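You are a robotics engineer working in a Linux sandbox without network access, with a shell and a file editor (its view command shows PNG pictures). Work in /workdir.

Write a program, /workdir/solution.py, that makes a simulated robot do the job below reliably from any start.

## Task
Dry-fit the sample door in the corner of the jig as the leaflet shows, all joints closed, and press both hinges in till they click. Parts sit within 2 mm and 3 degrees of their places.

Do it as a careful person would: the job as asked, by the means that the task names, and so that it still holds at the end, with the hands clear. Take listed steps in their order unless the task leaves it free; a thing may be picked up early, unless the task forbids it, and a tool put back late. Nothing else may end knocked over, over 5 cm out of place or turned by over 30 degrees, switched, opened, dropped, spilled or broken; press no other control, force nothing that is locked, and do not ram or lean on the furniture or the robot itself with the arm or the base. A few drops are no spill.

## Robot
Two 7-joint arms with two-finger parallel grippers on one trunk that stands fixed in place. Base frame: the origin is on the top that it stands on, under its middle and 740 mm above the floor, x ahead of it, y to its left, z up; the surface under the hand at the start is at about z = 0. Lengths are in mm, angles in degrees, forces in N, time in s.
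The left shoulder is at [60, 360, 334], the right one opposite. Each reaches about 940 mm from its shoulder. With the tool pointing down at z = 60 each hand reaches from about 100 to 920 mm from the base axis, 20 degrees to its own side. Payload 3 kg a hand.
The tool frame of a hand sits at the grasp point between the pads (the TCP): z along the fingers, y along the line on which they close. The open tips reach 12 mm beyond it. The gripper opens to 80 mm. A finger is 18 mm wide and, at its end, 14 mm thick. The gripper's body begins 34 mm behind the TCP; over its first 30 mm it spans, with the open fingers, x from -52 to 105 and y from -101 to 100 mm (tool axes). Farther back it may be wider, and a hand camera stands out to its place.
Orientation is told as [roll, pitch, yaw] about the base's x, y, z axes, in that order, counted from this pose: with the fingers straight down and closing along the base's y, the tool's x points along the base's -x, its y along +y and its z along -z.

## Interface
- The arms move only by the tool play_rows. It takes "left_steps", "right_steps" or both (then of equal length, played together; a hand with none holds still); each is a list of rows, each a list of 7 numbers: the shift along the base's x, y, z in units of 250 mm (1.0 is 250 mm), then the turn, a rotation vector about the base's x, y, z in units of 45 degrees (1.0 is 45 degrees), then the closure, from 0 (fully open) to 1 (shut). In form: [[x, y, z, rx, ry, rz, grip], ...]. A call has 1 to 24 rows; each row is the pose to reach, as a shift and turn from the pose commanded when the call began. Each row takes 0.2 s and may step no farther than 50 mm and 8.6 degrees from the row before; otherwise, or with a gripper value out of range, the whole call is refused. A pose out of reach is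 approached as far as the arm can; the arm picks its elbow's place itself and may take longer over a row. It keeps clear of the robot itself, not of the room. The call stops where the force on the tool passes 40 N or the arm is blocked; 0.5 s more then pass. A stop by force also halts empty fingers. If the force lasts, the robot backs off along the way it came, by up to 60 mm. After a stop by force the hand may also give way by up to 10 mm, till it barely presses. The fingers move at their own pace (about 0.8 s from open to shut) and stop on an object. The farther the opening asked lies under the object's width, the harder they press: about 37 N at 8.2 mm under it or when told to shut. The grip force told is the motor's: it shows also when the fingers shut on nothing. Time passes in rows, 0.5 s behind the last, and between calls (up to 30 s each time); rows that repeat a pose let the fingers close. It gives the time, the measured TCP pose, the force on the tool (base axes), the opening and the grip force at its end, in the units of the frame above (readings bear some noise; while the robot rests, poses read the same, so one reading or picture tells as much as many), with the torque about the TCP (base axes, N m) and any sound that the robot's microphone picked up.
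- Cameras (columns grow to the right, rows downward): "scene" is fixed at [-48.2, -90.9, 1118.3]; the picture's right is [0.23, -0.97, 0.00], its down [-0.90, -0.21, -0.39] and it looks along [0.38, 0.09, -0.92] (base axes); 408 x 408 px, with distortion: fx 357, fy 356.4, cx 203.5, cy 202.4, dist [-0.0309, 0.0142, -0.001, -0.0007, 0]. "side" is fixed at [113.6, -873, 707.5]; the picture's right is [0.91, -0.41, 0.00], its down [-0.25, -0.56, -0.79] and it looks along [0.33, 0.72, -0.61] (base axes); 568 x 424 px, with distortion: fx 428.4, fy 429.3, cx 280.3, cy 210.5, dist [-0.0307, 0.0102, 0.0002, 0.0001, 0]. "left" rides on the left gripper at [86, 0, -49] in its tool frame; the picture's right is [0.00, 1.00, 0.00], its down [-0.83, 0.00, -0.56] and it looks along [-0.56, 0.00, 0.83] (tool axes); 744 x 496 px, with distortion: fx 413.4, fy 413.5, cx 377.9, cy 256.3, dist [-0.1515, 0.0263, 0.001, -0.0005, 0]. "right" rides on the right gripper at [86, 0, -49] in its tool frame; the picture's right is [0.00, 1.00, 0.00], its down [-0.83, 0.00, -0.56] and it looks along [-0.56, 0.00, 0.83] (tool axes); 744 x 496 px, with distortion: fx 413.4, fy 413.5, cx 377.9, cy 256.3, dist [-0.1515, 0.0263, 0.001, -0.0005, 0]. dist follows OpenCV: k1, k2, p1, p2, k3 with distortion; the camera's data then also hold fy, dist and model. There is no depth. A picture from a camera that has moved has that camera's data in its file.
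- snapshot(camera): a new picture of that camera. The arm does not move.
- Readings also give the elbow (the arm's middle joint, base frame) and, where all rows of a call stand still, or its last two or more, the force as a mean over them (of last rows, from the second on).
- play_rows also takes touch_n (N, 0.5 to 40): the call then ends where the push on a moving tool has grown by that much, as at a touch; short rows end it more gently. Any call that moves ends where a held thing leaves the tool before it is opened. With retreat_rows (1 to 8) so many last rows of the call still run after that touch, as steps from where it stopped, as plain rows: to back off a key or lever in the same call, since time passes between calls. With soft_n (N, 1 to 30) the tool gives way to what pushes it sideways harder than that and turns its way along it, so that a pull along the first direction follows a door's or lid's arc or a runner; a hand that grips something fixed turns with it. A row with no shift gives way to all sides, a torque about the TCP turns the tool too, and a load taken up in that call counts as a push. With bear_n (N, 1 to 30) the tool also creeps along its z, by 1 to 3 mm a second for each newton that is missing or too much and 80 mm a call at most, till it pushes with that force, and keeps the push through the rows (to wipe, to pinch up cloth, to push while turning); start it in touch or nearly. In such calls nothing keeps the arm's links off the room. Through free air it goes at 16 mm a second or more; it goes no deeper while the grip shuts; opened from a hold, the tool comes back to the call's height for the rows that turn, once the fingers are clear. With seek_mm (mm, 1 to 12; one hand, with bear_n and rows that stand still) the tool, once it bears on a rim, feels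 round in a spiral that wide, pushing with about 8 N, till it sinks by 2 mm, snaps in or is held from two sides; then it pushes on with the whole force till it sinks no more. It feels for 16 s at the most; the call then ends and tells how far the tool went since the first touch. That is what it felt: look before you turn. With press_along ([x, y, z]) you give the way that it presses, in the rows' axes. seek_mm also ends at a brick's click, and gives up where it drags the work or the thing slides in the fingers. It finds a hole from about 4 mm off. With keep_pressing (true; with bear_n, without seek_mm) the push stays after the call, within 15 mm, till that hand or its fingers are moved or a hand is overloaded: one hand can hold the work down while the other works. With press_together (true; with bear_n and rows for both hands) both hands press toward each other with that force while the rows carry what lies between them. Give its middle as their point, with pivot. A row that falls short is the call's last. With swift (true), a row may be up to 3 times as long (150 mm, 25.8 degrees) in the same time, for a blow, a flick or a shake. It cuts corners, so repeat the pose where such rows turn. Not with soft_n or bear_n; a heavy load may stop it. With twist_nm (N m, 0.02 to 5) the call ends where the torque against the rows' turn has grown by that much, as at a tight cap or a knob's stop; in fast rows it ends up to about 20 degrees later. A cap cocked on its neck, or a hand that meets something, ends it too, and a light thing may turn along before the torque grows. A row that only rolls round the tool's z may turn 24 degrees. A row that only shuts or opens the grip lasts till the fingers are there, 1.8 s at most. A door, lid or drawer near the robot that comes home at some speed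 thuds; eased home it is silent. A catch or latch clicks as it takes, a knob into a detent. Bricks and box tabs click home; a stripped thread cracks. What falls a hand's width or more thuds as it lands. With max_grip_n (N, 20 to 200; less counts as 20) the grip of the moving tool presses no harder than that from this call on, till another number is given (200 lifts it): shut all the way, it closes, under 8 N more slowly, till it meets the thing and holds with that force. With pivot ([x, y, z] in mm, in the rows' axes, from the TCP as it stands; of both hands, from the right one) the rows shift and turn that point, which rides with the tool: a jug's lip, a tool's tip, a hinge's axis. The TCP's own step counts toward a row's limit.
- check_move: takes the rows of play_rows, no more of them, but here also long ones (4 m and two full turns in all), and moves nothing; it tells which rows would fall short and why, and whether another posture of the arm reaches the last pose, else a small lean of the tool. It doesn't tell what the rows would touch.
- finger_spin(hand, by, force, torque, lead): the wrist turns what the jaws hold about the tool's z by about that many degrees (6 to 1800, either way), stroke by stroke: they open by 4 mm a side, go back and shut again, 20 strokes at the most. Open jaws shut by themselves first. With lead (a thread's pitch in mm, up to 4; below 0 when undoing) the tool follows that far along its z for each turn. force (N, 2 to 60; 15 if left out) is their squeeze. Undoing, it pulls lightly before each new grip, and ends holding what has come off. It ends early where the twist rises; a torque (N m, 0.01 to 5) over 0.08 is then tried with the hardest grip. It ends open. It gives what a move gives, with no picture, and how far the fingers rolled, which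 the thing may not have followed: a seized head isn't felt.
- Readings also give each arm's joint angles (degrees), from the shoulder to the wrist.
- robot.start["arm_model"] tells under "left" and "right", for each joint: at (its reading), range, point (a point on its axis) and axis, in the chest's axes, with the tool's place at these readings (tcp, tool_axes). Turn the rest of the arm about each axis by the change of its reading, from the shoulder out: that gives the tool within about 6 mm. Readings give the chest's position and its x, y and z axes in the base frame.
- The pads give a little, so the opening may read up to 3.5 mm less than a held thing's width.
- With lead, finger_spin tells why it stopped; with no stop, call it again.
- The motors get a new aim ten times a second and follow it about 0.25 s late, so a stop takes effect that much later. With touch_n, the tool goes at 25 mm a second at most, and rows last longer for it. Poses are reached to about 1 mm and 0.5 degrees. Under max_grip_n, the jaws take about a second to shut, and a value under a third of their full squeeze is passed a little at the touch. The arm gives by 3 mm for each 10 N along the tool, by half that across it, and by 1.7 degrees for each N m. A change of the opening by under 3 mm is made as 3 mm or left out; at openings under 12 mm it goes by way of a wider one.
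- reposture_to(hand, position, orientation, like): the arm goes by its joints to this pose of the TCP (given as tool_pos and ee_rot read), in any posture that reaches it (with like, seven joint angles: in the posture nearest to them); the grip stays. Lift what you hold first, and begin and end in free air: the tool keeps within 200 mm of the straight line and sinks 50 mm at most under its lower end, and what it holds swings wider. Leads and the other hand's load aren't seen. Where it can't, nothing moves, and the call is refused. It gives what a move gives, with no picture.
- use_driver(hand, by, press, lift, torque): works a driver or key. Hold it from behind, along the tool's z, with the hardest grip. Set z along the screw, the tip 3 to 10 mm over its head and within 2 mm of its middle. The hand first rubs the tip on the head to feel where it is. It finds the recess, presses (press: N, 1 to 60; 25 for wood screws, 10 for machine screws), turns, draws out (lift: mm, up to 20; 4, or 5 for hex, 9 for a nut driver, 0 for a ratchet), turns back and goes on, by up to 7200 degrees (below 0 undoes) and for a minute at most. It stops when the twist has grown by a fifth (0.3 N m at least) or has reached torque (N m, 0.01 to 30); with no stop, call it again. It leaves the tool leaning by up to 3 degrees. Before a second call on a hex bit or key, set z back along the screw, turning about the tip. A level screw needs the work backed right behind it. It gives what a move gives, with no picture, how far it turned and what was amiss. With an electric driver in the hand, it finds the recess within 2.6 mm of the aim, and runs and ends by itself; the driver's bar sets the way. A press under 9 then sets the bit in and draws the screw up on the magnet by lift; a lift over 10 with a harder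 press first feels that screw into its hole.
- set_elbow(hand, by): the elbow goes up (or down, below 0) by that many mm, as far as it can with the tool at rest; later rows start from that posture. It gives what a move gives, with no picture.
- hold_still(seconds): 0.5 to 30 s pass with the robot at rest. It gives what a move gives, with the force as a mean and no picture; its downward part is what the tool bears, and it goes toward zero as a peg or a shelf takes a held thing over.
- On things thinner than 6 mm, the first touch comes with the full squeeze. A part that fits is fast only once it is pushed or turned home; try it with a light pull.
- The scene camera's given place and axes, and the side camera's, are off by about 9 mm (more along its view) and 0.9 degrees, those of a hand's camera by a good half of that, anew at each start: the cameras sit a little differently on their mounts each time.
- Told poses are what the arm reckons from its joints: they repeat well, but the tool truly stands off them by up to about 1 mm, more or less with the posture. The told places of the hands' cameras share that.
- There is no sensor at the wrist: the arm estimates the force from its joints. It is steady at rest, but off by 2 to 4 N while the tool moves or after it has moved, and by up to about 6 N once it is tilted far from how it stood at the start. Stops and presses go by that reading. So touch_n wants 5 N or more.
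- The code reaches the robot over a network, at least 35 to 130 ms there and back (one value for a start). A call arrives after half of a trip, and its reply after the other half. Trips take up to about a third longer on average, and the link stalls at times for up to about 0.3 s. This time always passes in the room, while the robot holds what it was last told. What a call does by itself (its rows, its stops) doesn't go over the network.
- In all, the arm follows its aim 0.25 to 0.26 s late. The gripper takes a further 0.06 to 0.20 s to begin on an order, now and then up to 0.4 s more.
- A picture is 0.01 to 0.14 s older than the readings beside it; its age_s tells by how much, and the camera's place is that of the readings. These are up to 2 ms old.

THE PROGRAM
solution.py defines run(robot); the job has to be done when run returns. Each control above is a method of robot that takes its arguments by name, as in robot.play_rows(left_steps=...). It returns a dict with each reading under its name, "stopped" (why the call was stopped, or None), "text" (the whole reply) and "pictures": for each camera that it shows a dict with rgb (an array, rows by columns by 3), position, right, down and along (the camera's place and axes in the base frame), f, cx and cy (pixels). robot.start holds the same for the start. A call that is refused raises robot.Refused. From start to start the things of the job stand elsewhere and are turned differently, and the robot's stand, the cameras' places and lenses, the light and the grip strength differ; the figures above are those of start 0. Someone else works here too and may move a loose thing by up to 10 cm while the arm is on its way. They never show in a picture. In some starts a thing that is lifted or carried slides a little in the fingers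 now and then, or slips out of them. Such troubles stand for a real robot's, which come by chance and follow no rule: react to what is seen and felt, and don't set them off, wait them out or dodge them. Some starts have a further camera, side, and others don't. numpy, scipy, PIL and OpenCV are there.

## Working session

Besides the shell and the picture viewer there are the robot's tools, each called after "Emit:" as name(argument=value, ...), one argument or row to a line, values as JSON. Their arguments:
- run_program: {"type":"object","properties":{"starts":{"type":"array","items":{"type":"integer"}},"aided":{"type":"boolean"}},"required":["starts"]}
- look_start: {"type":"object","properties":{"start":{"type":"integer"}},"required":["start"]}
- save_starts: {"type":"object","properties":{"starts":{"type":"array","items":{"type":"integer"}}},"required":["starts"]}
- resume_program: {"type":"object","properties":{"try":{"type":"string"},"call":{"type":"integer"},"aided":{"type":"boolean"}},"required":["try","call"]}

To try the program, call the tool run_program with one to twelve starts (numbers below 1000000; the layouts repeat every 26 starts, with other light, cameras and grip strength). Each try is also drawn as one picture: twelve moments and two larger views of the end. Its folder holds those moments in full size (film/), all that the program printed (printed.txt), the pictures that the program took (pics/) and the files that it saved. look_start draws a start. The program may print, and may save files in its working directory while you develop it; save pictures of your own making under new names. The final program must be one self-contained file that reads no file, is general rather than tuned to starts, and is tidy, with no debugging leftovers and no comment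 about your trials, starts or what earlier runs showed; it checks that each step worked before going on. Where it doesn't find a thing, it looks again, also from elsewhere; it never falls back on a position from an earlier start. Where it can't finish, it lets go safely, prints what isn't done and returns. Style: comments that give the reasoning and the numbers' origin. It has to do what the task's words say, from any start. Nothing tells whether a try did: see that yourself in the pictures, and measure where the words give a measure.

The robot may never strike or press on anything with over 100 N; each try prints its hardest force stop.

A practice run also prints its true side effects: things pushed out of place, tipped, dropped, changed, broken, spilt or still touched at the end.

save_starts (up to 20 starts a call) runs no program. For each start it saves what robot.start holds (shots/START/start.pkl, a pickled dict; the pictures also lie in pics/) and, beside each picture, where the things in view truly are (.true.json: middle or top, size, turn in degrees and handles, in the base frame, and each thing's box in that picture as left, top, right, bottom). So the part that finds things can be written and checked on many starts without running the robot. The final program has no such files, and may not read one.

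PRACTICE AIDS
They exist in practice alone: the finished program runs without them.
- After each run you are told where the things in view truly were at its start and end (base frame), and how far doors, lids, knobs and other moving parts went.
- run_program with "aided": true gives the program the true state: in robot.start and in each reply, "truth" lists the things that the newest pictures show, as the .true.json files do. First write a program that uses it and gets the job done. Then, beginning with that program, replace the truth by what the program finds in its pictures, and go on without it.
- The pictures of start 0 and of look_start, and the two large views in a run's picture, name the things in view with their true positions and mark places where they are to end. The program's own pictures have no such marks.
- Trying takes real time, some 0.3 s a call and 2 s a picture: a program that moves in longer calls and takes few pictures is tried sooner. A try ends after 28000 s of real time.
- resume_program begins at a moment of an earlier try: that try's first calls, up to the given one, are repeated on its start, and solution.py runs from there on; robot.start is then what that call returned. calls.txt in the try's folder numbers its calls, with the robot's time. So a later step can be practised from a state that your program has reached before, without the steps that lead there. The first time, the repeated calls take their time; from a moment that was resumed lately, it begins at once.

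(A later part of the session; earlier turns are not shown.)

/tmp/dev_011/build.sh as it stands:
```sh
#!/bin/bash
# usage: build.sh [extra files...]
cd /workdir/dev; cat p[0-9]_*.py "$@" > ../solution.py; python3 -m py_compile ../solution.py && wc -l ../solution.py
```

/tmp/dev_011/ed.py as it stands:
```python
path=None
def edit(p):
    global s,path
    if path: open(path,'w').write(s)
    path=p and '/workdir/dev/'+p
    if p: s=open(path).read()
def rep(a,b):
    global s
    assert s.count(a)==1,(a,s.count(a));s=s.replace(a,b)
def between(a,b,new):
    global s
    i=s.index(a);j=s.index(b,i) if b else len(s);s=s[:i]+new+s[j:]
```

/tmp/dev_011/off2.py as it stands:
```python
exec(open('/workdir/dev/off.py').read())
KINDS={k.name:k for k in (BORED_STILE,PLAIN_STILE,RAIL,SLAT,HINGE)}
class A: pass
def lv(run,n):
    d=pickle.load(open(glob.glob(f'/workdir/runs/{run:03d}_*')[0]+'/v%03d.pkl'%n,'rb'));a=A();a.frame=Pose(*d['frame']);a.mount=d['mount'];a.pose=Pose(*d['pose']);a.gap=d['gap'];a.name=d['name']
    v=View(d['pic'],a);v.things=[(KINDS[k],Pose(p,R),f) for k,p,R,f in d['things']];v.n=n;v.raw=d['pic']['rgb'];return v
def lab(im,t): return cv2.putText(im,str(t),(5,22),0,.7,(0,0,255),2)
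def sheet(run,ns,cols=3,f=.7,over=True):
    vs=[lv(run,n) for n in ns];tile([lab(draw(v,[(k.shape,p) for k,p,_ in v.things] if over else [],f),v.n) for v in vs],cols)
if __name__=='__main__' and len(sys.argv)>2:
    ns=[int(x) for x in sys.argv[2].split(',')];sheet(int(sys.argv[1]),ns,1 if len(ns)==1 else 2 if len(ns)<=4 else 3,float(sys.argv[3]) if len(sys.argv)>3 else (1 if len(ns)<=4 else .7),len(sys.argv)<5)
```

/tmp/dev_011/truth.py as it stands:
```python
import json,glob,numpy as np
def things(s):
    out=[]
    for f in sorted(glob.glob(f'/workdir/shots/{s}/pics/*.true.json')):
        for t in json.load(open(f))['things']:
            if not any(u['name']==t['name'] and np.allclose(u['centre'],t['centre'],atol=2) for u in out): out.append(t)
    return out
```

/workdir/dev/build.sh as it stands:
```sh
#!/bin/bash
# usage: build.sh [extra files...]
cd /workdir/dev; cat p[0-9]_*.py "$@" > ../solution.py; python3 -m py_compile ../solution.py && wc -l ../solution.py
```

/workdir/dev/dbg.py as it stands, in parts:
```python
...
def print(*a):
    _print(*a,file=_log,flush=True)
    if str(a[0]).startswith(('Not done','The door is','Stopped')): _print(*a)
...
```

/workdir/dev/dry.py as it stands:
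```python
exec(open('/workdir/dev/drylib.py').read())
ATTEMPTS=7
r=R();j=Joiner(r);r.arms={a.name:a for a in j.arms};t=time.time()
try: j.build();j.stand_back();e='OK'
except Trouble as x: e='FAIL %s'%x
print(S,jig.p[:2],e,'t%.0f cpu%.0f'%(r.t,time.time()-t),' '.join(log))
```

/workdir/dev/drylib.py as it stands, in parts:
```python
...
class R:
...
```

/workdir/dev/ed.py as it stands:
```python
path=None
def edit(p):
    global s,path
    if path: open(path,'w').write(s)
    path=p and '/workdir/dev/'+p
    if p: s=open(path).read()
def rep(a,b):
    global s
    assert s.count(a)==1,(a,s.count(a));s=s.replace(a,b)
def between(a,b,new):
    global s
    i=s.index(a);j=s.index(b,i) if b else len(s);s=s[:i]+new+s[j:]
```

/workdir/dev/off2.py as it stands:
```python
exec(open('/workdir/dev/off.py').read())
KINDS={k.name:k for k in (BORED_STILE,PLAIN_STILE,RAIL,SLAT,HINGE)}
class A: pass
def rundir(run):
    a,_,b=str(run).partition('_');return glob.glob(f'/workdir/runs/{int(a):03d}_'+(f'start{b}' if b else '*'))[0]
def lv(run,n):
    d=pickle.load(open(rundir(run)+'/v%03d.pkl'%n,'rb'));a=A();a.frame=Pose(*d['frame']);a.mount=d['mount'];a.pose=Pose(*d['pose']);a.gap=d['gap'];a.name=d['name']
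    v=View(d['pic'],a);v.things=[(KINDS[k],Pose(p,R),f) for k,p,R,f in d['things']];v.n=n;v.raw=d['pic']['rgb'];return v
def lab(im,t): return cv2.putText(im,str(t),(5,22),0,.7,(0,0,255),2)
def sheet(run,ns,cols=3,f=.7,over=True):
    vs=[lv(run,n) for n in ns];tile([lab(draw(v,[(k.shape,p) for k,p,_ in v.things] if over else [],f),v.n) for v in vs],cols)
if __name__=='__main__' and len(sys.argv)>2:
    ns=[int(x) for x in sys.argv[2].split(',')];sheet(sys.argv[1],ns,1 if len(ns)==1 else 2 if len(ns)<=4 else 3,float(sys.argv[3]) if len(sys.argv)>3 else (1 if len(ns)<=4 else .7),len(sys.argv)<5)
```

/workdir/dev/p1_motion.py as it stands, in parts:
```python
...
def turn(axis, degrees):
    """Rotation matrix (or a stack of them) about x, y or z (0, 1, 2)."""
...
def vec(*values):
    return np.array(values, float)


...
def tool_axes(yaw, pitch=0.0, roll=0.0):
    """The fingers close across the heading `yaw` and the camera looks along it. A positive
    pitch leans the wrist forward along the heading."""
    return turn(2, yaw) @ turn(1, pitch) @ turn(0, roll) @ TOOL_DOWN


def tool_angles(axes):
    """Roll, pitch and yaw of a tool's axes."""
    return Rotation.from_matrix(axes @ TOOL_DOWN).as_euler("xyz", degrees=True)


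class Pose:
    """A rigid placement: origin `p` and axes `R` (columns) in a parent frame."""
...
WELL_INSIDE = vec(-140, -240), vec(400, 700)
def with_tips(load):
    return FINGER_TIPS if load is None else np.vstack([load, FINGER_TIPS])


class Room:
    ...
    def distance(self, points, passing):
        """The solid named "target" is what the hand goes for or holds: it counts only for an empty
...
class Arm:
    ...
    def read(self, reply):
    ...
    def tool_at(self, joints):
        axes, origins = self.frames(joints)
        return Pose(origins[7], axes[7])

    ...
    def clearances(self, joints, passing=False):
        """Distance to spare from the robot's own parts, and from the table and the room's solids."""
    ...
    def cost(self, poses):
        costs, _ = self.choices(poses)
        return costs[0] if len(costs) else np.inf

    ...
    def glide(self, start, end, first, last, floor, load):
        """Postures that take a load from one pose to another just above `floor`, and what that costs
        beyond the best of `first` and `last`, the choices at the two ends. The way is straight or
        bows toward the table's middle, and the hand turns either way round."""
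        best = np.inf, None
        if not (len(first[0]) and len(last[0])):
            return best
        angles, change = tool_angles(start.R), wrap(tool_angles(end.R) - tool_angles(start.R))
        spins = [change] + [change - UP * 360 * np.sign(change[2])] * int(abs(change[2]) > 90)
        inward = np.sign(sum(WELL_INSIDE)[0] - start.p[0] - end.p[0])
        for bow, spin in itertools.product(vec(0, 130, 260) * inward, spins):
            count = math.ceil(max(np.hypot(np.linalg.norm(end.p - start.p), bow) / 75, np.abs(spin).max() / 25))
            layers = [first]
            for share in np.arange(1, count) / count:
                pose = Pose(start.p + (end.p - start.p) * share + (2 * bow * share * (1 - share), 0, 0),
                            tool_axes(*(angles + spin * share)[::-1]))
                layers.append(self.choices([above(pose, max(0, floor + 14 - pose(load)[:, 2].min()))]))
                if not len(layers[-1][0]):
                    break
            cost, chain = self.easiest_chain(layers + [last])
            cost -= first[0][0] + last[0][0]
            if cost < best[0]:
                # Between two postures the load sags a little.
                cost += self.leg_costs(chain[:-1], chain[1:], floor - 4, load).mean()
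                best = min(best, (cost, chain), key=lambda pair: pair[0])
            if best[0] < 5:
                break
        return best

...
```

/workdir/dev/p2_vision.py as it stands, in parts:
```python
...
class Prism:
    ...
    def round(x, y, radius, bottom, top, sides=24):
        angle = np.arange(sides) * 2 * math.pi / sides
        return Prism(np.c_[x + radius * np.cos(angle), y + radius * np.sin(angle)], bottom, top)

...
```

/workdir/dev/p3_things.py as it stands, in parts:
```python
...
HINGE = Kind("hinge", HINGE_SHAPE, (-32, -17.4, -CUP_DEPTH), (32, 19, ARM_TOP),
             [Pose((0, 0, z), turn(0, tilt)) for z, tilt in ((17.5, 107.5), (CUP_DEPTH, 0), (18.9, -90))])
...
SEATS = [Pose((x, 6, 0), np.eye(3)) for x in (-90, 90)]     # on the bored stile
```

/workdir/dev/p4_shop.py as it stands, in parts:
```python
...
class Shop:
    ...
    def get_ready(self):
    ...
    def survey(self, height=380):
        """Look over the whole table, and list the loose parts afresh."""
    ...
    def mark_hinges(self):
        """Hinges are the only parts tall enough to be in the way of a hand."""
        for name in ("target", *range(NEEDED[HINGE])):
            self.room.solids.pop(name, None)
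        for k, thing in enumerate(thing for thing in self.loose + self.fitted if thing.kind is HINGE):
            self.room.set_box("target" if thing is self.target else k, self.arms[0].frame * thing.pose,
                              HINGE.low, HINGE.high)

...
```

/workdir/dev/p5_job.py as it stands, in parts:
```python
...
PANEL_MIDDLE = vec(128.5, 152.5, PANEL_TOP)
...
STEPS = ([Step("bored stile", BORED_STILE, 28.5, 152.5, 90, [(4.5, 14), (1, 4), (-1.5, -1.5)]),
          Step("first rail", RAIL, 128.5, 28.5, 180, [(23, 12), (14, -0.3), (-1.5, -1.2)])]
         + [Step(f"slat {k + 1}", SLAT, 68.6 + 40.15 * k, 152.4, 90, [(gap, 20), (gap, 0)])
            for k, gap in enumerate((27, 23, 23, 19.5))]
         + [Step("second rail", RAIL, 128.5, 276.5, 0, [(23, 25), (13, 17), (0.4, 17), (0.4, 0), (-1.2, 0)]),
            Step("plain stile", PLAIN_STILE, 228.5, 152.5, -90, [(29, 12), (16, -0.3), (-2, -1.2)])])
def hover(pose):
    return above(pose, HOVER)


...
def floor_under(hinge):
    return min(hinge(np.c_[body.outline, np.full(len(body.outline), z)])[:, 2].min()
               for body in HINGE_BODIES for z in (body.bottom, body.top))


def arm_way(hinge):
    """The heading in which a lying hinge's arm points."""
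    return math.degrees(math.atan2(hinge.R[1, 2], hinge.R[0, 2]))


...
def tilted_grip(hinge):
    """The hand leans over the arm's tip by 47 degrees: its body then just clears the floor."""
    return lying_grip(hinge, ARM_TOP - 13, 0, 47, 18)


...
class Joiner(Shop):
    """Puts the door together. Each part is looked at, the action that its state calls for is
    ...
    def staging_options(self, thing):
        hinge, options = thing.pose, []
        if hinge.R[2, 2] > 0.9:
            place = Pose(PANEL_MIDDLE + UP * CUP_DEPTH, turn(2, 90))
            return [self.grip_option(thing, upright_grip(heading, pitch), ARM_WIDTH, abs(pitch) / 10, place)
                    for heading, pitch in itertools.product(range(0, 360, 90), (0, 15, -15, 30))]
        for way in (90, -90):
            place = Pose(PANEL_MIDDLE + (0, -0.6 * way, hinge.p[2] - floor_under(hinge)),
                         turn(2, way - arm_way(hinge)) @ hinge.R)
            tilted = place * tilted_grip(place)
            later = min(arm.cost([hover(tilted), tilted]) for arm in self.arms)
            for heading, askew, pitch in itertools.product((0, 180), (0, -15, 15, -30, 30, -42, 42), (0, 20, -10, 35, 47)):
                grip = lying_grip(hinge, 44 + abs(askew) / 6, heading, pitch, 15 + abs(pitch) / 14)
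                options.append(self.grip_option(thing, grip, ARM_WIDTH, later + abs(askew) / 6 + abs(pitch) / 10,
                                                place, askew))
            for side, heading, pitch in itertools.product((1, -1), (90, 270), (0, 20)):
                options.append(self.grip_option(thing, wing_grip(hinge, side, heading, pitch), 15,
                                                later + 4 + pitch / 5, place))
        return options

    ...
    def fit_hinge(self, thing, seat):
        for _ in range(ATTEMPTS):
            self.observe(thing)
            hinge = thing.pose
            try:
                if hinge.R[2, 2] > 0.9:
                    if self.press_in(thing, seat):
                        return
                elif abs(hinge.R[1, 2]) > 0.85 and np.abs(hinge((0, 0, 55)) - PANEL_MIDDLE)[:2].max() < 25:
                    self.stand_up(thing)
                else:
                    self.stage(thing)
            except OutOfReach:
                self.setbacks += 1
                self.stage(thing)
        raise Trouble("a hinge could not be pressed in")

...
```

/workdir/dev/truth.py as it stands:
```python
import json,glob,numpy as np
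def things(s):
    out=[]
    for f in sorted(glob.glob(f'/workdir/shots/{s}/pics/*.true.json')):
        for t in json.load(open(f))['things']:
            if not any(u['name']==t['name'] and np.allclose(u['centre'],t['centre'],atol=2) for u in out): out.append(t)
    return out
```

```bash
cd /workdir; cat > /tmp/t.py <<'EOF'
exec(open('/workdir/dev/drylib.py').read())
r=R();j=Joiner(r);r.arms={a.name:a for a in j.arms}
j.get_ready();j.survey()
hs=sorted([t for t in j.loose if t.kind is HINGE],key=lambda t:-t.pose((0,0,30))[1])
j.loose=[hs[1]];hs[0].pose=STEPS[0].place*SEATS[0];j.fitted=[hs[0]];t=j.target=hs[1];j.mark_hinges()
print(t.pose.p,arm_way(t.pose))
for k,v in j.room.solids.items(): print(k,end=' ')
ops=j.staging_options(t);print(len(ops))
for i,o in enumerate(ops):
    for arm in j.arms:
        c=[arm.cost(g) for g in o[1]]
        if np.isfinite(c[0]): print(i,arm.name,'pen %.1f'%o[0],np.round(c,1),tool_angles(o[1][0][1].R).round(),tool_angles(o[1][1][1].R).round())
EOF
python3 /tmp/t.py 8
```

```text
[-195.23  454.99   17.5 ] -28.99999999999999
card struts bench tools beside target 1 156
36 right pen 2.6 [4.8 inf] [  0.  20. 151.] [  0.  20. -90.]
46 right pen 5.1 [4.6 inf] [  0.  20. 166.] [  0.  20. -90.]
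71 right pen 8.6 [7.8 inf] [-0. 20. 61.] [  0.  20. 180.]
114 right pen inf [4.8 1.4] [  0.  20. 151.] [ 0. 20. 90.]
124 right pen inf [4.6 1.4] [  0.  20. 166.] [ 0. 20. 90.]
149 right pen inf [7.8 1.1] [-0. 20. 61.] [-0. 20.  0.]
```

```bash
cd /workdir; cat >> /tmp/t.py <<'EOF'
hinge=t.pose
for way in (90,-90):
  for x in (0,15,30):
    place = Pose(PANEL_MIDDLE + (x, -0.6 * way, hinge.p[2] - floor_under(hinge)),turn(2, way - arm_way(hinge)) @ hinge.R)
    tilted = place * tilted_grip(place)
    print(way,x,tilted.p,[arm.cost([hover(tilted), tilted]) for arm in j.arms])
EOF
python3 /tmp/t.py 8 | tail -6;  python3 /tmp/t.py 3 | tail -6; grep -n "way" dev/old16/p5_job.py | sed -n 1,40p | grep -i "90"
```

```text
90 0 [128.5 158.   42.6] [np.float64(0.6031516214641334), np.float64(2.56306270289255)]
90 15 [143.5 158.   42.6] [np.float64(0.5949669421549336), np.float64(2.726726187207504)]
90 30 [158.5 158.   42.6] [np.float64(0.5835926115759607), np.float64(2.4615400829109557)]
-90 0 [128.5 147.   42.6] [inf, inf]
-90 15 [143.5 147.   42.6] [inf, inf]
-90 30 [158.5 147.   42.6] [np.float64(4.202748993081346), np.float64(1.915487391004151)]
90 0 [128.5 158.   42.6] [np.float64(0.6031516214641334), np.float64(2.563062702892559)]
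90 15 [143.5 158.   42.6] [np.float64(0.5949669421549331), np.float64(2.726726187207519)]
90 30 [158.5 158.   42.6] [np.float64(0.5835926115759607), np.float64(2.4615400829109664)]
-90 0 [128.5 147.   42.6] [inf, inf]
-90 15 [143.5 147.   42.6] [inf, inf]
-90 30 [158.5 147.   42.6] [np.float64(4.20274899308138), np.float64(1.9154873910041517)]
367:        for way in (90, -90):
```

```bash
cd /workdir; cat > /tmp/e.py <<'EOF'
exec(open('/workdir/dev/ed.py').read())
edit('p5_job.py')
rep('''        for way in (90, -90):
            place = Pose(PANEL_MIDDLE + (0, -0.6 * way, hinge.p[2] - floor_under(hinge)),
''','''        # With its arm toward the first hinge, the second has to lie further off for the next grip.
        for way, off in ((90, 0), (-90, 28 * (len(self.fitted) > len(STEPS)))):
            place = Pose(PANEL_MIDDLE + (off, -0.6 * way, hinge.p[2] - floor_under(hinge)),
''')
rep("later = min(arm.cost([hover(tilted), tilted]) for arm in self.arms)","later = min(15, *(arm.cost([hover(tilted), tilted]) for arm in self.arms))")
rep("np.abs(hinge((0, 0, 55)) - PANEL_MIDDLE)[:2].max() < 25:","(np.abs(hinge((0, 0, 55)) - PANEL_MIDDLE)[:2] < (36, 25)).all():")
rep('''        hinge, options = thing.pose, []
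''','''        hinge, options = thing.pose, []
        self.mark_hinges()
''')
edit(None)
EOF
python3 /tmp/e.py; dev/build.sh; for s in 8 3 18 17 20 16; do echo $s; done | OMP_NUM_THREADS=1 xargs -P2 -I{} sh -c 'timeout 500 python3 dev/dry.py {} > /tmp/d{} 2>&1'; cat /tmp/d{8,3,18,17,20,16} | cut -c1-420
```

```text
1860 ../solution.py
8 [500. 260.] OK t777 cpu62 cal:l14 lay:l6 g2 sli:l1 lay:l7 g1 sli:r1 lay:r1 g1 pus:r1 lay:l1 g1 pus:l2 lay:l7 g2 pus:r0 lay:r37 g10 pus:r0 lay:l9 g2 sli:l1 lay:l14 g6 sli:r1 sta:r4 g2 sta:r4 g4 pre:l2 g1 sta:r11 ginf(h313 t0 o55) sta:r7 g5 pre:l1 g1
3 [500. 260.] OK t801 cpu69 cal:l14 lay:l8 g1 sli:l3 lay:l6 g1 sli:r1 lay:r5 g1 pus:r1 lay:l1 g1 pus:l2 lay:l2 g3 pus:r0 lay:l7 g3 pus:r0 lay:l10 g3 sli:l1 lay:l16 g8 sli:r1 sta:r1 g1 sta:l2 g5 pre:l2 g2 sta:r5 ginf(h569 t0 o98) sta:l2 g5 pre:l1 g2
18 [500. 160.] OK t788 cpu60 lay:r2 g3 sli:r3 lay:l1 g1 sli:r1 lay:r1 g1 pus:r0 lay:l3 g2 pus:l0 lay:l7 g2 pus:l0 lay:l20 g3 pus:l0 lay:l12 g4(h98 t1 o60) sli:l1 lay:r5 g2 sli:r2 sta:r1 g2 sta:l4 g4 pre:r1 g1 sta:r9 ginf(h261 t0 o44) sta:r7 g4 pre:l1 g1
17 [500. 260.] OK t804 cpu72 cal:l14 lay:l9 g2 sli:l2 lay:l6 g1 sli:r1 lay:r4 g1 pus:r1 lay:l1 g1 pus:l2 lay:l2 g1 pus:r0 lay:l10 g3 pus:r0 lay:l9 g5 sli:l1 lay:l9 g7 sli:r1 sta:r1 g2 sta:l2 g5 pre:l2 g2 sta:r15 g3 sta:r7 g5 pre:l1 g1
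20 [450. 260.] OK t794 cpu53 calibrate:NONE lay:l9 g2 sli:l1 lay:l8 g1 sli:r1 lay:l2 g1 pus:r0 lay:l1 g1 pus:r0 lay:l5 g3 pus:r0 lay:l13 g5 pus:r1 lay:l11 g29(h157 t17 o37) sli:l1 lay:l23 g15 sli:r3 sta:r2 g1 sta:r6 g4 pre:l8 g4 sta:r10 g3 sta:r9 g5 pre:l3 g3
16 [500. 260.] OK t805 cpu61 cal:l14 lay:l5 g1 sli:l1 lay:l6 g5 sli:r1 lay:r2 g1 pus:r1 lay:l1 g1 pus:l2 lay:l2 g1 pus:r0 lay:l7 g3 pus:r0 lay:l12 g6 sli:l1 lay:l14 g6 sli:r1 sta:r2 g2 sta:r4 g4 pre:l2 g1 sta:r18 g4 sta:r6 g5 pre:l1 g1
```

```bash
cd /workdir; cat > /tmp/e.py <<'EOF'
exec(open('/workdir/dev/ed.py').read())
edit('p1_motion.py')
rep('''The way is straight or
        bows toward the table's middle, and the hand turns either way round."""''','''The way is straight, or
        bows toward the table's middle or round the leaflet, and the hand turns either way round."""''')
rep('''        inward = np.sign(sum(WELL_INSIDE)[0] - start.p[0] - end.p[0])
        for bow, spin in itertools.product(vec(0, 130, 260) * inward, spins):
            count = math.ceil(max(np.hypot(np.linalg.norm(end.p - start.p), bow) / 75, np.abs(spin).max() / 25))
''','''        ways = np.sign([sum(WELL_INSIDE)[0] - start.p[0] - end.p[0], start.p[1] - end.p[1], 0])
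        for bow, spin in itertools.product(ways * vec((0, 0, 0), (130, 0, 0), (260, 0, 0), (260, 320, 0)), spins):
            count = math.ceil(max(np.linalg.norm([end.p - start.p, bow]) / 75, np.abs(spin).max() / 25))
''')
rep("+ (2 * bow * share * (1 - share), 0, 0),","+ 2 * bow * share * (1 - share),")
edit(None)
EOF
python3 /tmp/e.py; dev/build.sh; for s in 8 3 18 0 11 10; do echo $s; done | OMP_NUM_THREADS=1 xargs -P2 -I{} sh -c 'timeout 500 python3 dev/dry.py {} > /tmp/d{} 2>&1'; cat /tmp/d{8,3,18,0,11,10} | cut -c1-420; cat /tmp/dg.py
```

```text
1860 ../solution.py
8 [500. 260.] OK t777 cpu73 cal:l14 lay:l6 g2 sli:l1 lay:l7 g1 sli:r1 lay:r1 g1 pus:r1 lay:l1 g1 pus:l2 lay:l7 g2 pus:r0 lay:r37 g10 pus:r0 lay:l9 g2 sli:l1 lay:l14 g6 sli:r1 sta:r4 g2 sta:r4 g4 pre:l2 g1 sta:r11 ginf(h313 t0 o55) sta:r7 g5 pre:l1 g1
3 [500. 260.] OK t801 cpu79 cal:l14 lay:l8 g1 sli:l3 lay:l6 g1 sli:r1 lay:r5 g1 pus:r1 lay:l1 g1 pus:l2 lay:l2 g3 pus:r0 lay:l7 g3 pus:r0 lay:l10 g3 sli:l1 lay:l16 g8 sli:r1 sta:r1 g1 sta:l2 g5 pre:l2 g2 sta:r5 ginf(h569 t0 o98) sta:l2 g5 pre:l1 g2
18 [500. 160.] OK t788 cpu69 lay:r2 g3 sli:r3 lay:l1 g1 sli:r1 lay:r1 g1 pus:r0 lay:l3 g2 pus:l0 lay:l7 g2 pus:l0 lay:l20 g3 pus:l0 lay:l12 g4(h98 t1 o60) sli:l1 lay:r5 g2 sli:r2 sta:r1 g2 sta:l4 g4 pre:r1 g1 sta:r9 ginf(h261 t0 o44) sta:r7 g4 pre:l1 g1
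0 [500. 110.] OK t805 cpu72 lay:r2 g1 sli:r3 lay:l2 g2 sli:l1 lay:r1 g1 pus:r0 lay:r8 g2 pus:r0 lay:l6 g2 pus:l0 lay:l20 g4 pus:l0 lay:l16 g312(h319 t58 o45) sli:l0 lay:l6 g5 sli:l1 sta:r5 g1 sta:r2 g4 pre:r1 g2 sta:r16 g3 sta:r5 g5 pre:r1 g2
11 [500. 260.] OK t808 cpu69 cal:l14 lay:l9 g2 sli:l1 lay:l9 ginf(h255 t37 o55) sli:r1 lay:r1 g1 pus:r1 lay:l1 g1 pus:l2 lay:l1 g1 pus:r0 lay:l7 g3 pus:r0 lay:l12 g5 sli:l1 lay:l22 g14 sli:r1 sta:r6 g1 sta:l2 g5 pre:l2 g2 sta:r2 g2 sta:l2 g5 pre:l1 g2
10 [500. 210.] OK t834 cpu79 lay:l2 g4 sli:l1 lay:l8 g44(h176 t36 o100) sli:r1 lay:l3 g2 pus:l0 lay:l2 g1 pus:l0 lay:l6 g3 pus:r0 lay:l10 g4 pus:r0 lay:l23 g5 sli:l1 lay:l11 g11 sli:r1 sta:r5 g1 sta:l2 g4 pre:l1 g1 sta:r10 g2 sta:l3 g4 pre:l1 g2
exec(open('/workdir/dev/drylib.py').read())
ATTEMPTS=7
ec=Arm.easiest_chain;lc=Arm.leg_costs;last={}
def ec2(self,layers):
    r=ec(self,layers)
    if sys._getframe(3).f_code.co_name=='carry': last.setdefault('l',[]).append(('layers',[(len(c),round(float(c[0]),1) if len(c) else None) for c,_ in layers],round(float(r[0]),1),None if r[1] is None else r[1].round().astype(int).tolist()))
    return r
def lc2(self,s,e,floor,load,steps=14):
    r=lc(self,s,e,floor,load,steps)
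    if sys._getframe(3).f_code.co_name=='carry' and sys._getframe(1).f_code.co_name=='glide': last['l'].append(('legs',r.round(1)))
    return r
Arm.easiest_chain=ec2;Arm.leg_costs=lc2
ca=Joiner.carry
def ca2(self,arm,thing,grip,put):
    last.clear();p=arm.aim;ca(self,arm,thing,grip,put)
    g=[x for x in log if x[0]=='g'][-1]
    if float(g[1:].split('(')[0])>10:
        print('==',g,thing.kind.name,arm.name,g,'from',arm.frame(p.p).round(),tool_angles((arm.frame*p).R).round(),'to',arm.frame(put.p).round(),tool_angles((arm.frame*put).R).round())
        for x in last.get('l',[])[:4]: print('   ',*x)
Joiner.carry=ca2
r=R();j=Joiner(r);r.arms={a.name:a for a in j.arms}
try: j.build()
except Trouble as x: print(x)
```

```bash
cd /workdir; sed -i 's/\[:4\]: print/[:14]: print/; s/None if r\[1\] is None else r\[1\].round().astype(int).tolist()/None if r[1] is None else r[1][[0,len(r[1])\/\/2,-1]].round().astype(int).tolist()/' /tmp/dg.py; (python3 /tmp/dg.py 3 > /tmp/g3 2>&1 &  python3 /tmp/dg.py 11 > /tmp/g11 2>&1; wait); cut -c1-330 /tmp/g3 /tmp/g11
```

```text
== ginf(h569 t0 o98) hinge right ginf(h569 t0 o98) from [ 671. -132.   15.] [  0.   0. -14.] to [372. 116.  40.] [ 0.  0. 90.]
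    layers [(1, 0.0), (0, None), (20, 1.5)] inf None
    layers [(1, 0.0), (0, None), (20, 1.5)] inf None
    layers [(1, 0.0), (0, None), (20, 1.5)] inf None
    layers [(1, 0.0), (0, None), (20, 1.5)] inf None
    layers [(1, 0.0), (35, 4.2), (32, 0.2), (33, 0.2), (34, 0.2), (29, 0.2), (27, 0.2), (20, 1.5)] 2.7 [[32, 37, -13, 103, 12, 41, 27], [53, 15, -3, 140, 2, 25, 3], [49, 26, 7, 123, -6, 32, -29]]
    legs [inf inf 1.  1.1 1.1 1.1 1.2]
    layers [(1, 0.0), (0, None), (20, 1.5)] inf None
    layers [(1, 0.0), (41, 4.0), (42, 0.2), (43, 0.3), (47, 0.4), (47, 0.4), (42, 0.3), (34, 0.3), (20, 1.5)] 3.1 [[32, 37, -13, 103, 12, 41, 27], [39, 3, -9, 159, 2, 18, -9], [49, 26, 7, 123, -6, 32, -29]]
    legs [inf 1.8 1.1 1.1 1.1 1.  1.1 1.2]
    layers [(1, 0.0), (36, 3.5), (33, 0.3), (25, 0.4), (30, 2.7), (28, 2.8), (42, 1.2), (47, 0.9), (42, 0.7), (37, 0.6), (32, 0.4), (20, 1.5)] 218.2 [[32, 37, -13, 103, 12, 41, 27], [-65, 68, 84, 152, -85, 68, -121], [22, 31, 34, 122, -30, 36, -13]]
    legs [inf 2.2 1.2 1.2 3.  inf 1.3 1.2 1.1 1.2 1.3]
== ginf(h255 t37 o55) rail left ginf(h255 t37 o55) from [592. 432.  25.] [  0.  12. -15.] to [348. 220.  37.] [-0. 12. -0.]
    layers [(1, 0.0), (44, 0.2), (49, 0.1), (46, 0.2), (46, 0.5), (34, 3.0)] 4.9 [[-25, 27, 18, 121, -18, 46, -9], [-75, 39, 76, 146, -52, 52, 39], [-76, 62, 83, 157, -71, 65, 71]]
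    legs [inf 3.6 inf 1.1 1.1]
    layers [(1, 0.0), (48, 0.1), (49, 0.2), (48, 2.2), (45, 2.7), (34, 3.0)] 6.2 [[-25, 27, 18, 121, -18, 46, -9], [-89, 60, 85, 155, -70, 68, 51], [-79, 83, 83, 156, -82, 84, 75]]
    legs [3.6 inf 1.1 1.3 1.5]
    layers [(1, 0.0), (49, 0.1), (50, 2.2), (27, 6.7), (4, 26.2), (24, 10.8), (34, 3.0)] 20.9 [[-25, 27, 18, 121, -18, 46, -9], [-113, 15, 112, 168, -28, 33, 19], [-75, 50, 83, 157, -64, 55, 67]]
    legs [2.7 inf 1.5 4.8 5.8 3.3]
    layers [(1, 0.0), (46, 0.1), (50, 0.2), (54, 2.2), (29, 6.0), (0, None), (34, 3.0)] inf None
== g14 plain stile left g14 from [306. 454.  23.] [0. 0. 1.] to [242. 126.  35.] [ 0.  0. 90.]
    layers [(1, 0.0), (26, 13.9), (40, 18.8), (40, 15.3), (29, 12.7), (15, 10.5)] 25.8 [[-66, 11, 52, 150, 158, -24, -173], [-44, 10, 78, 156, 156, -23, -69], [17, 15, 41, 144, 158, -27, -13]]
    legs [ inf 14.9  1.8  1.3  1.3]
    layers [(1, 0.0), (26, 11.3), (26, 10.8), (23, 11.1), (19, 11.1), (15, 10.5)] 21.9 [[-66, 11, 52, 150, 158, -24, -173], [-22, 14, 50, 146, 156, -27, -77], [17, 15, 41, 144, 158, -27, -13]]
    legs [5.9 1.6 1.3 1.3 1.3]
    layers [(1, 0.0), (28, 12.6), (48, 4.7), (46, 3.5), (37, 4.7), (21, 12.8), (15, 10.5)] 70.2 [[-66, 11, 52, 150, 158, -24, -173], [-65, -32, 90, 160, 61, 37, 15], [17, 15, 41, 144, 158, -27, -13]]
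    layers [(1, 0.0), (32, 12.6), (49, 3.0), (52, 2.0), (52, 2.8), (41, 6.5), (20, 10.4), (27, 11.8), (15, 10.5)] 59.6 [[-66, 11, 52, 150, 158, -24, -173], [-92, -46, 92, 158, 72, 49, -17], [17, 15, 41, 144, 158, -27, -13]]
```

```bash
cd /workdir; cat > /tmp/e.py <<'EOF'
exec(open('/workdir/dev/ed.py').read())
edit('p1_motion.py')
rep('''The way is straight, or
        bows toward the table's middle or round the leaflet, and the hand turns either way round."""''','''The way is straight, or
        bows toward the table's middle, upward or round the leaflet. The hand turns either way round,
        mostly in mid-course."""''')
rep('''start.p[1] - end.p[1], 0])
        for bow, spin in itertools.product(ways * vec((0, 0, 0), (130, 0, 0), (260, 0, 0), (260, 320, 0)), spins):
''','''start.p[1] - end.p[1], 1])
        bows = vec((0, 0, 0), (130, 0, 0), (65, 0, 110), (260, 0, 0), (260, 320, 0)) * ways
        for bow, spin in itertools.product(bows, spins):
''')
rep("np.abs(spin).max() / 25))","np.abs(spin).max() / 20))")
rep("tool_axes(*(angles + spin * share)[::-1])","tool_axes(*(angles + spin * share ** 2 * (3 - 2 * share))[::-1])")
edit(None)
EOF
python3 /tmp/e.py; dev/build.sh; for s in 8 3 18 0 11 10 20 25; do echo $s; done | OMP_NUM_THREADS=1 xargs -P2 -I{} sh -c 'timeout 500 python3 dev/dry.py {} > /tmp/d{} 2>&1'; cat /tmp/d{8,3,18,0,11,10,20,25} | cut -c1-420
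```

```text
1862 ../solution.py
8 [500. 260.] OK t789 cpu78 cal:l14 lay:l6 g2 sli:l1 lay:l7 g1 sli:r1 lay:r1 g1 pus:r1 lay:l1 g1 pus:l2 lay:l7 g2 pus:r0 lay:r37 g10 pus:r0 lay:l9 g2 sli:l1 lay:l14 g6 sli:r1 sta:r3 g1 sta:r5 g5 pre:l3 g1 sta:r11 ginf(h313 t0 o55) sta:r6 g5 pre:l1 g2
3 [500. 260.] OK t805 cpu91 cal:l14 lay:l8 g1 sli:l3 lay:l6 g1 sli:r1 lay:r5 g1 pus:r1 lay:l1 g1 pus:l2 lay:l4 g1 pus:r0 lay:l7 g3 pus:r0 lay:l10 g3 sli:l1 lay:l16 g8 sli:r1 sta:r1 g1 sta:l2 g5 pre:l2 g2 sta:r5 ginf(h569 t0 o98) sta:l2 g6 pre:l1 g2
18 [500. 160.] OK t798 cpu73 lay:r2 g2 sli:r3 lay:l1 g1 sli:r1 lay:r1 g1 pus:r0 lay:l3 g2 pus:l0 lay:l7 g3 pus:l0 lay:l20 g4 pus:l0 lay:l12 g4(h98 t3 o60) sli:l1 lay:r5 g3 sli:r2 sta:r1 g3 sta:r5 g3 pre:l1 g1 sta:r9 ginf(h261 t0 o44) sta:r7 g6 pre:l1 g1
0 [500. 110.] OK t803 cpu85 lay:r2 g1 sli:r3 lay:l2 g2 sli:l1 lay:r1 g1 pus:r0 lay:r6 g3 pus:r0 lay:l6 g2 pus:l0 lay:l20 g4 pus:l0 lay:l16 ginf(h166 t45 o64) sli:l0 lay:l6 g4 sli:l1 sta:r5 g2 sta:r2 g5 pre:r1 g2 sta:r14 g6 sta:l3 g6 pre:r1 g2
11 [500. 260.] OK t820 cpu77 cal:l14 lay:l11 g1 sli:l1 lay:l9 g4 sli:r1 lay:r1 g1 pus:r1 lay:l1 g1 pus:l2 lay:l1 g1 pus:r0 lay:l7 g3 pus:r0 lay:l12 g4 sli:l1 lay:l17 g16 sli:r1 sta:r6 g1 sta:l2 g5 pre:l2 g2 sta:r2 g2 sta:l2 g6 pre:l1 g2
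10 [500. 210.] OK t824 cpu99 lay:l6 g2 sli:l1 lay:l7 g9 sli:r1 lay:r8 g1 pus:r1 lay:l2 g1 pus:l0 lay:l6 g3 pus:r0 lay:l9 g5 pus:r0 lay:l23 g5 sli:l1 lay:l14 g7 sli:r1 sta:r5 g1 sta:l2 g5 pre:l1 g2 sta:r10 g3 sta:l3 g5 pre:l1 g2
20 [450. 260.] OK t825 cpu66 calibrate:NONE lay:l9 g2 sli:l1 lay:l8 g1 sli:r1 lay:l2 g1 pus:r0 lay:l1 g1 pus:r0 lay:l5 g3 pus:r0 lay:l13 g4 pus:r1 lay:l11 g57(h153 t33 o37) sli:l1 lay:l23 g15 sli:r3 sta:r2 g1 sta:l5 g5 pre:l7 g3 sta:r10 g4 sta:l7 g6 pre:l4 g3
25 [500. 310.] OK t829 cpu63 calibrate:NONE lay:l22 g1 sli:l1 lay:l8 g1 sli:r1 lay:r2 g1 pus:r1 lay:l1 g1 pus:r1 lay:l6 g2 pus:r0 lay:l13 g3 pus:r0 lay:l9 g2 sli:l1 lay:l13 g5 sli:r1 sta:r10 g1 sta:r7 g4 pre:l6 g2 sta:r9 g3(h99 t0 o52) sta:l2 g6 pre:l4 g3
```

```bash
cd /workdir; cat >> /tmp/dg.py <<'EOF'
EOF
sed -i "s/last\['l'\].append(('legs',r.round(1)))/last['l'].append(('legs',r.round(1),why(self,s,e,r,load)))/" /tmp/dg.py
python3 - <<'EOF'
s=open('/tmp/dg.py').read()
s=s.replace("def ec2(","""def why(self,s,e,r,load):
    if np.isfinite(r).all(): return ''
    k=np.isinf(r).argmax();q=np.linspace(s[k],e[k],7);own,room=self.clearances(q)
    ps=np.array([self.tool_at(x)(with_tips(load)) for x in q])
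    return 'own %s room %s lroom %s h %s'%(own.round().astype(int).tolist(),room.round().astype(int).tolist(),self.room.distance(ps,False).min(1).round().astype(int).tolist(),ps[...,2].min(1).round().astype(int).tolist())
def ec2(""",1)
open('/tmp/dg.py','w').write(s)
EOF
(python3 /tmp/dg.py 3 > /tmp/g3 2>&1 &  python3 /tmp/dg.py 8 > /tmp/g11 2>&1; wait); cut -c1-330 /tmp/g3 /tmp/g11 | grep -v "inf None"
```

```text
== ginf(h569 t0 o98) hinge right ginf(h569 t0 o98) from [ 671. -132.   15.] [  0.   0. -14.] to [372. 116.  40.] [ 0.  0. 90.]
    layers [(1, 0.0), (33, 2.6), (33, 0.2), (32, 0.2), (32, 0.2), (29, 0.2), (29, 0.3), (20, 1.5)] 2.5 [[32, 37, -13, 103, 12, 41, 27], [44, 15, 5, 140, -3, 25, 3], [49, 26, 7, 123, -6, 32, -29]]
    legs [inf inf 1.1 1.1 1.1 1.1 1.2] own [203, 197, 190, 183, 176, 170, 165] room [12, -1, -17, -34, -24, -6, 12] lroom [33, 28, 18, 12, 7, -4, 8] h [53, 54, 55, 56, 57, 58, 59]
    layers [(1, 0.0), (39, 5.9), (40, 0.2), (44, 0.3), (47, 0.4), (47, 0.6), (42, 0.3), (34, 0.3), (20, 1.5)] 3.6 [[32, 37, -13, 103, 12, 41, 27], [39, 3, -9, 159, 2, 18, -9], [49, 26, 7, 123, -6, 32, -29]]
    legs [inf 2.6 1.1 1.1 1.1 1.1 1.1 1.2] own [203, 204, 202, 201, 200, 200, 199] room [12, 2, -12, -11, -5, 1, 6] lroom [33, 39, 47, 38, 44, 50, 55] h [53, 54, 55, 56, 57, 58, 59]
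== ginf(h313 t0 o55) hinge right ginf(h313 t0 o55) from [ 655. -173.   17.] [  0.  20. -29.] to [344.  99.  41.] [  0.  20. -90.]
    layers [(1, 0.0), (39, 0.9), (43, 0.3), (42, 0.4), (46, 4.4), (63, 2.3), (82, 3.1), (58, 3.7), (29, 1.8)] 13.1 [[-4, 41, 21, 97, 0, 59, 43], [-65, -27, 94, 157, 71, 51, 27], [55, 21, 7, 135, 50, 9, 103]]
    legs [inf 1.6 1.2 1.9 2.1 1.1 1.2 1.2] own [250, 246, 241, 236, 230, 224, 217] room [13, 11, -3, -4, 3, 10, 18] lroom [29, 25, 30, 29, 35, 43, 51] h [53, 55, 56, 58, 58, 59, 59]
```

```bash
cd /workdir; sed -i 's/(260, 320, 0))/(150, 460, 0))/' dev/p1_motion.py; dev/build.sh; for s in 8 3 18 2 5 12 17 24; do echo $s; done | OMP_NUM_THREADS=1 xargs -P2 -I{} sh -c 'timeout 500 python3 dev/dry.py {} > /tmp/d{} 2>&1'; cat /tmp/d{8,3,18,2,5,12,17,24} | cut -c1-420
```

```text
1862 ../solution.py
8 [500. 260.] OK t799 cpu78 cal:l14 lay:l6 g2 sli:l1 lay:l7 g1 sli:r1 lay:r1 g1 pus:r1 lay:l1 g1 pus:l2 lay:l7 g2 pus:r0 lay:r37 g10 pus:r0 lay:l9 g2 sli:l1 lay:l14 g6 sli:r1 sta:r3 g1 sta:r5 g5 pre:l3 g1 sta:r11 g5(h101 t0 o55) sta:r6 g5 pre:l1 g2
3 [500. 260.] OK t805 cpu90 cal:l14 lay:l8 g1 sli:l3 lay:l6 g1 sli:r1 lay:r5 g1 pus:r1 lay:l1 g1 pus:l2 lay:l4 g1 pus:r0 lay:l7 g3 pus:r0 lay:l10 g3 sli:l1 lay:l16 g8 sli:r1 sta:r1 g1 sta:l2 g5 pre:l2 g2 sta:r5 ginf(h569 t0 o98) sta:l2 g6 pre:l1 g2
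18 [500. 160.] OK t810 cpu66 lay:r2 g2 sli:r3 lay:l1 g1 sli:r1 lay:r1 g1 pus:r0 lay:l3 g2 pus:l0 lay:l7 g3 pus:l0 lay:l20 g4 pus:l0 lay:l12 g4(h98 t3 o60) sli:l1 lay:r5 g3 sli:r2 sta:r1 g3 sta:r4 g4 pre:l1 g1 sta:r12 g12 sta:r6 g4 pre:l1 g1
2 [500. 160.] OK t804 cpu58 lay:r1 g1 sli:r1 lay:l1 g2 sli:r1 lay:r1 g1 pus:r0 lay:r5 g1 pus:r0 lay:l2 g2 pus:l0 lay:l8 g3 pus:l0 lay:l11 g5 sli:l1 lay:r4 g3 sli:r2 sta:r5 g2 sta:r4 g4 pre:l1 g1 sta:r8 g5(h156 t0 o7) sta:r6 g4 pre:l1 g1
5 [500. 160.] OK t816 cpu85 lay:r2 g1 sli:r3 lay:l1 g1 sli:r1 lay:r1 g1 pus:r0 lay:r6 g2 pus:r0 lay:l5 g2 pus:l1 lay:l9 g3 pus:l0 lay:l12 g2 sli:l1 lay:l6 g6(h156 t1 o0) sli:l1 sta:r1 g1 sta:l4 g4 pre:r1 g1 sta:r10 g7 sta:l6 g6 pre:r1 g2
12 [500. 160.] OK t800 cpu63 lay:l5 g2 sli:l1 lay:l1 g2 sli:r1 lay:r5 g1 pus:r0 lay:l2 g1 pus:l0 lay:l2 g2 pus:l0 lay:l10 g3 pus:l0 lay:l9 g4 sli:l1 lay:r5 g2 sli:r2 sta:r1 g1 sta:l4 g4 pre:r1 g1 sta:r15 g2 sta:r6 g4 pre:l1 g1
17 [500. 260.] OK t808 cpu87 cal:l14 lay:l10 g2 sli:l2 lay:l6 g2 sli:r1 lay:r4 g1 pus:r1 lay:l1 g1 pus:l2 lay:l2 g1 pus:r0 lay:l10 g4 pus:r0 lay:l11 g4 sli:l1 lay:l9 g6 sli:r1 sta:r2 g2 sta:r5 g5 pre:l3 g1 sta:r15 g3 sta:r6 g5 pre:l1 g2
24 [500. 160.] OK t815 cpu75 lay:r2 g1 sli:r2 lay:l1 g2 sli:r1 lay:r1 g1 pus:r0 lay:r5 g2 pus:r0 lay:l5 g2 pus:l1 lay:l9 g3 pus:l0 lay:l11 g4 sli:l1 lay:r4 g2 sli:r2 sta:r4 g2 sta:l4 g4 pre:r1 g1 sta:r12 g9 sta:r6 g4 pre:l1 g1
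```

```bash
cd /workdir; dev/build.sh dbg.py; cat dev/sum.sh
```

```text
1938 ../solution.py
#!/bin/bash
# usage: sum.sh RUN : one block per start with its setbacks
for d in /workdir/runs/$(printf %03d $1)_*; do echo "== $(basename $d) $(tail -1 $d/log.txt | cut -c1-60) | acts: $(grep '^ >' $d/log.txt | awk '{print $2}' | sort | uniq -c | awk '{printf "%s %s ",$2,$1}')"; grep -n "TROUBLE" $d/log.txt | cut -c1-110 | head -${2:-8}; grep REVIEW $d/log.txt | tail -1; done
```

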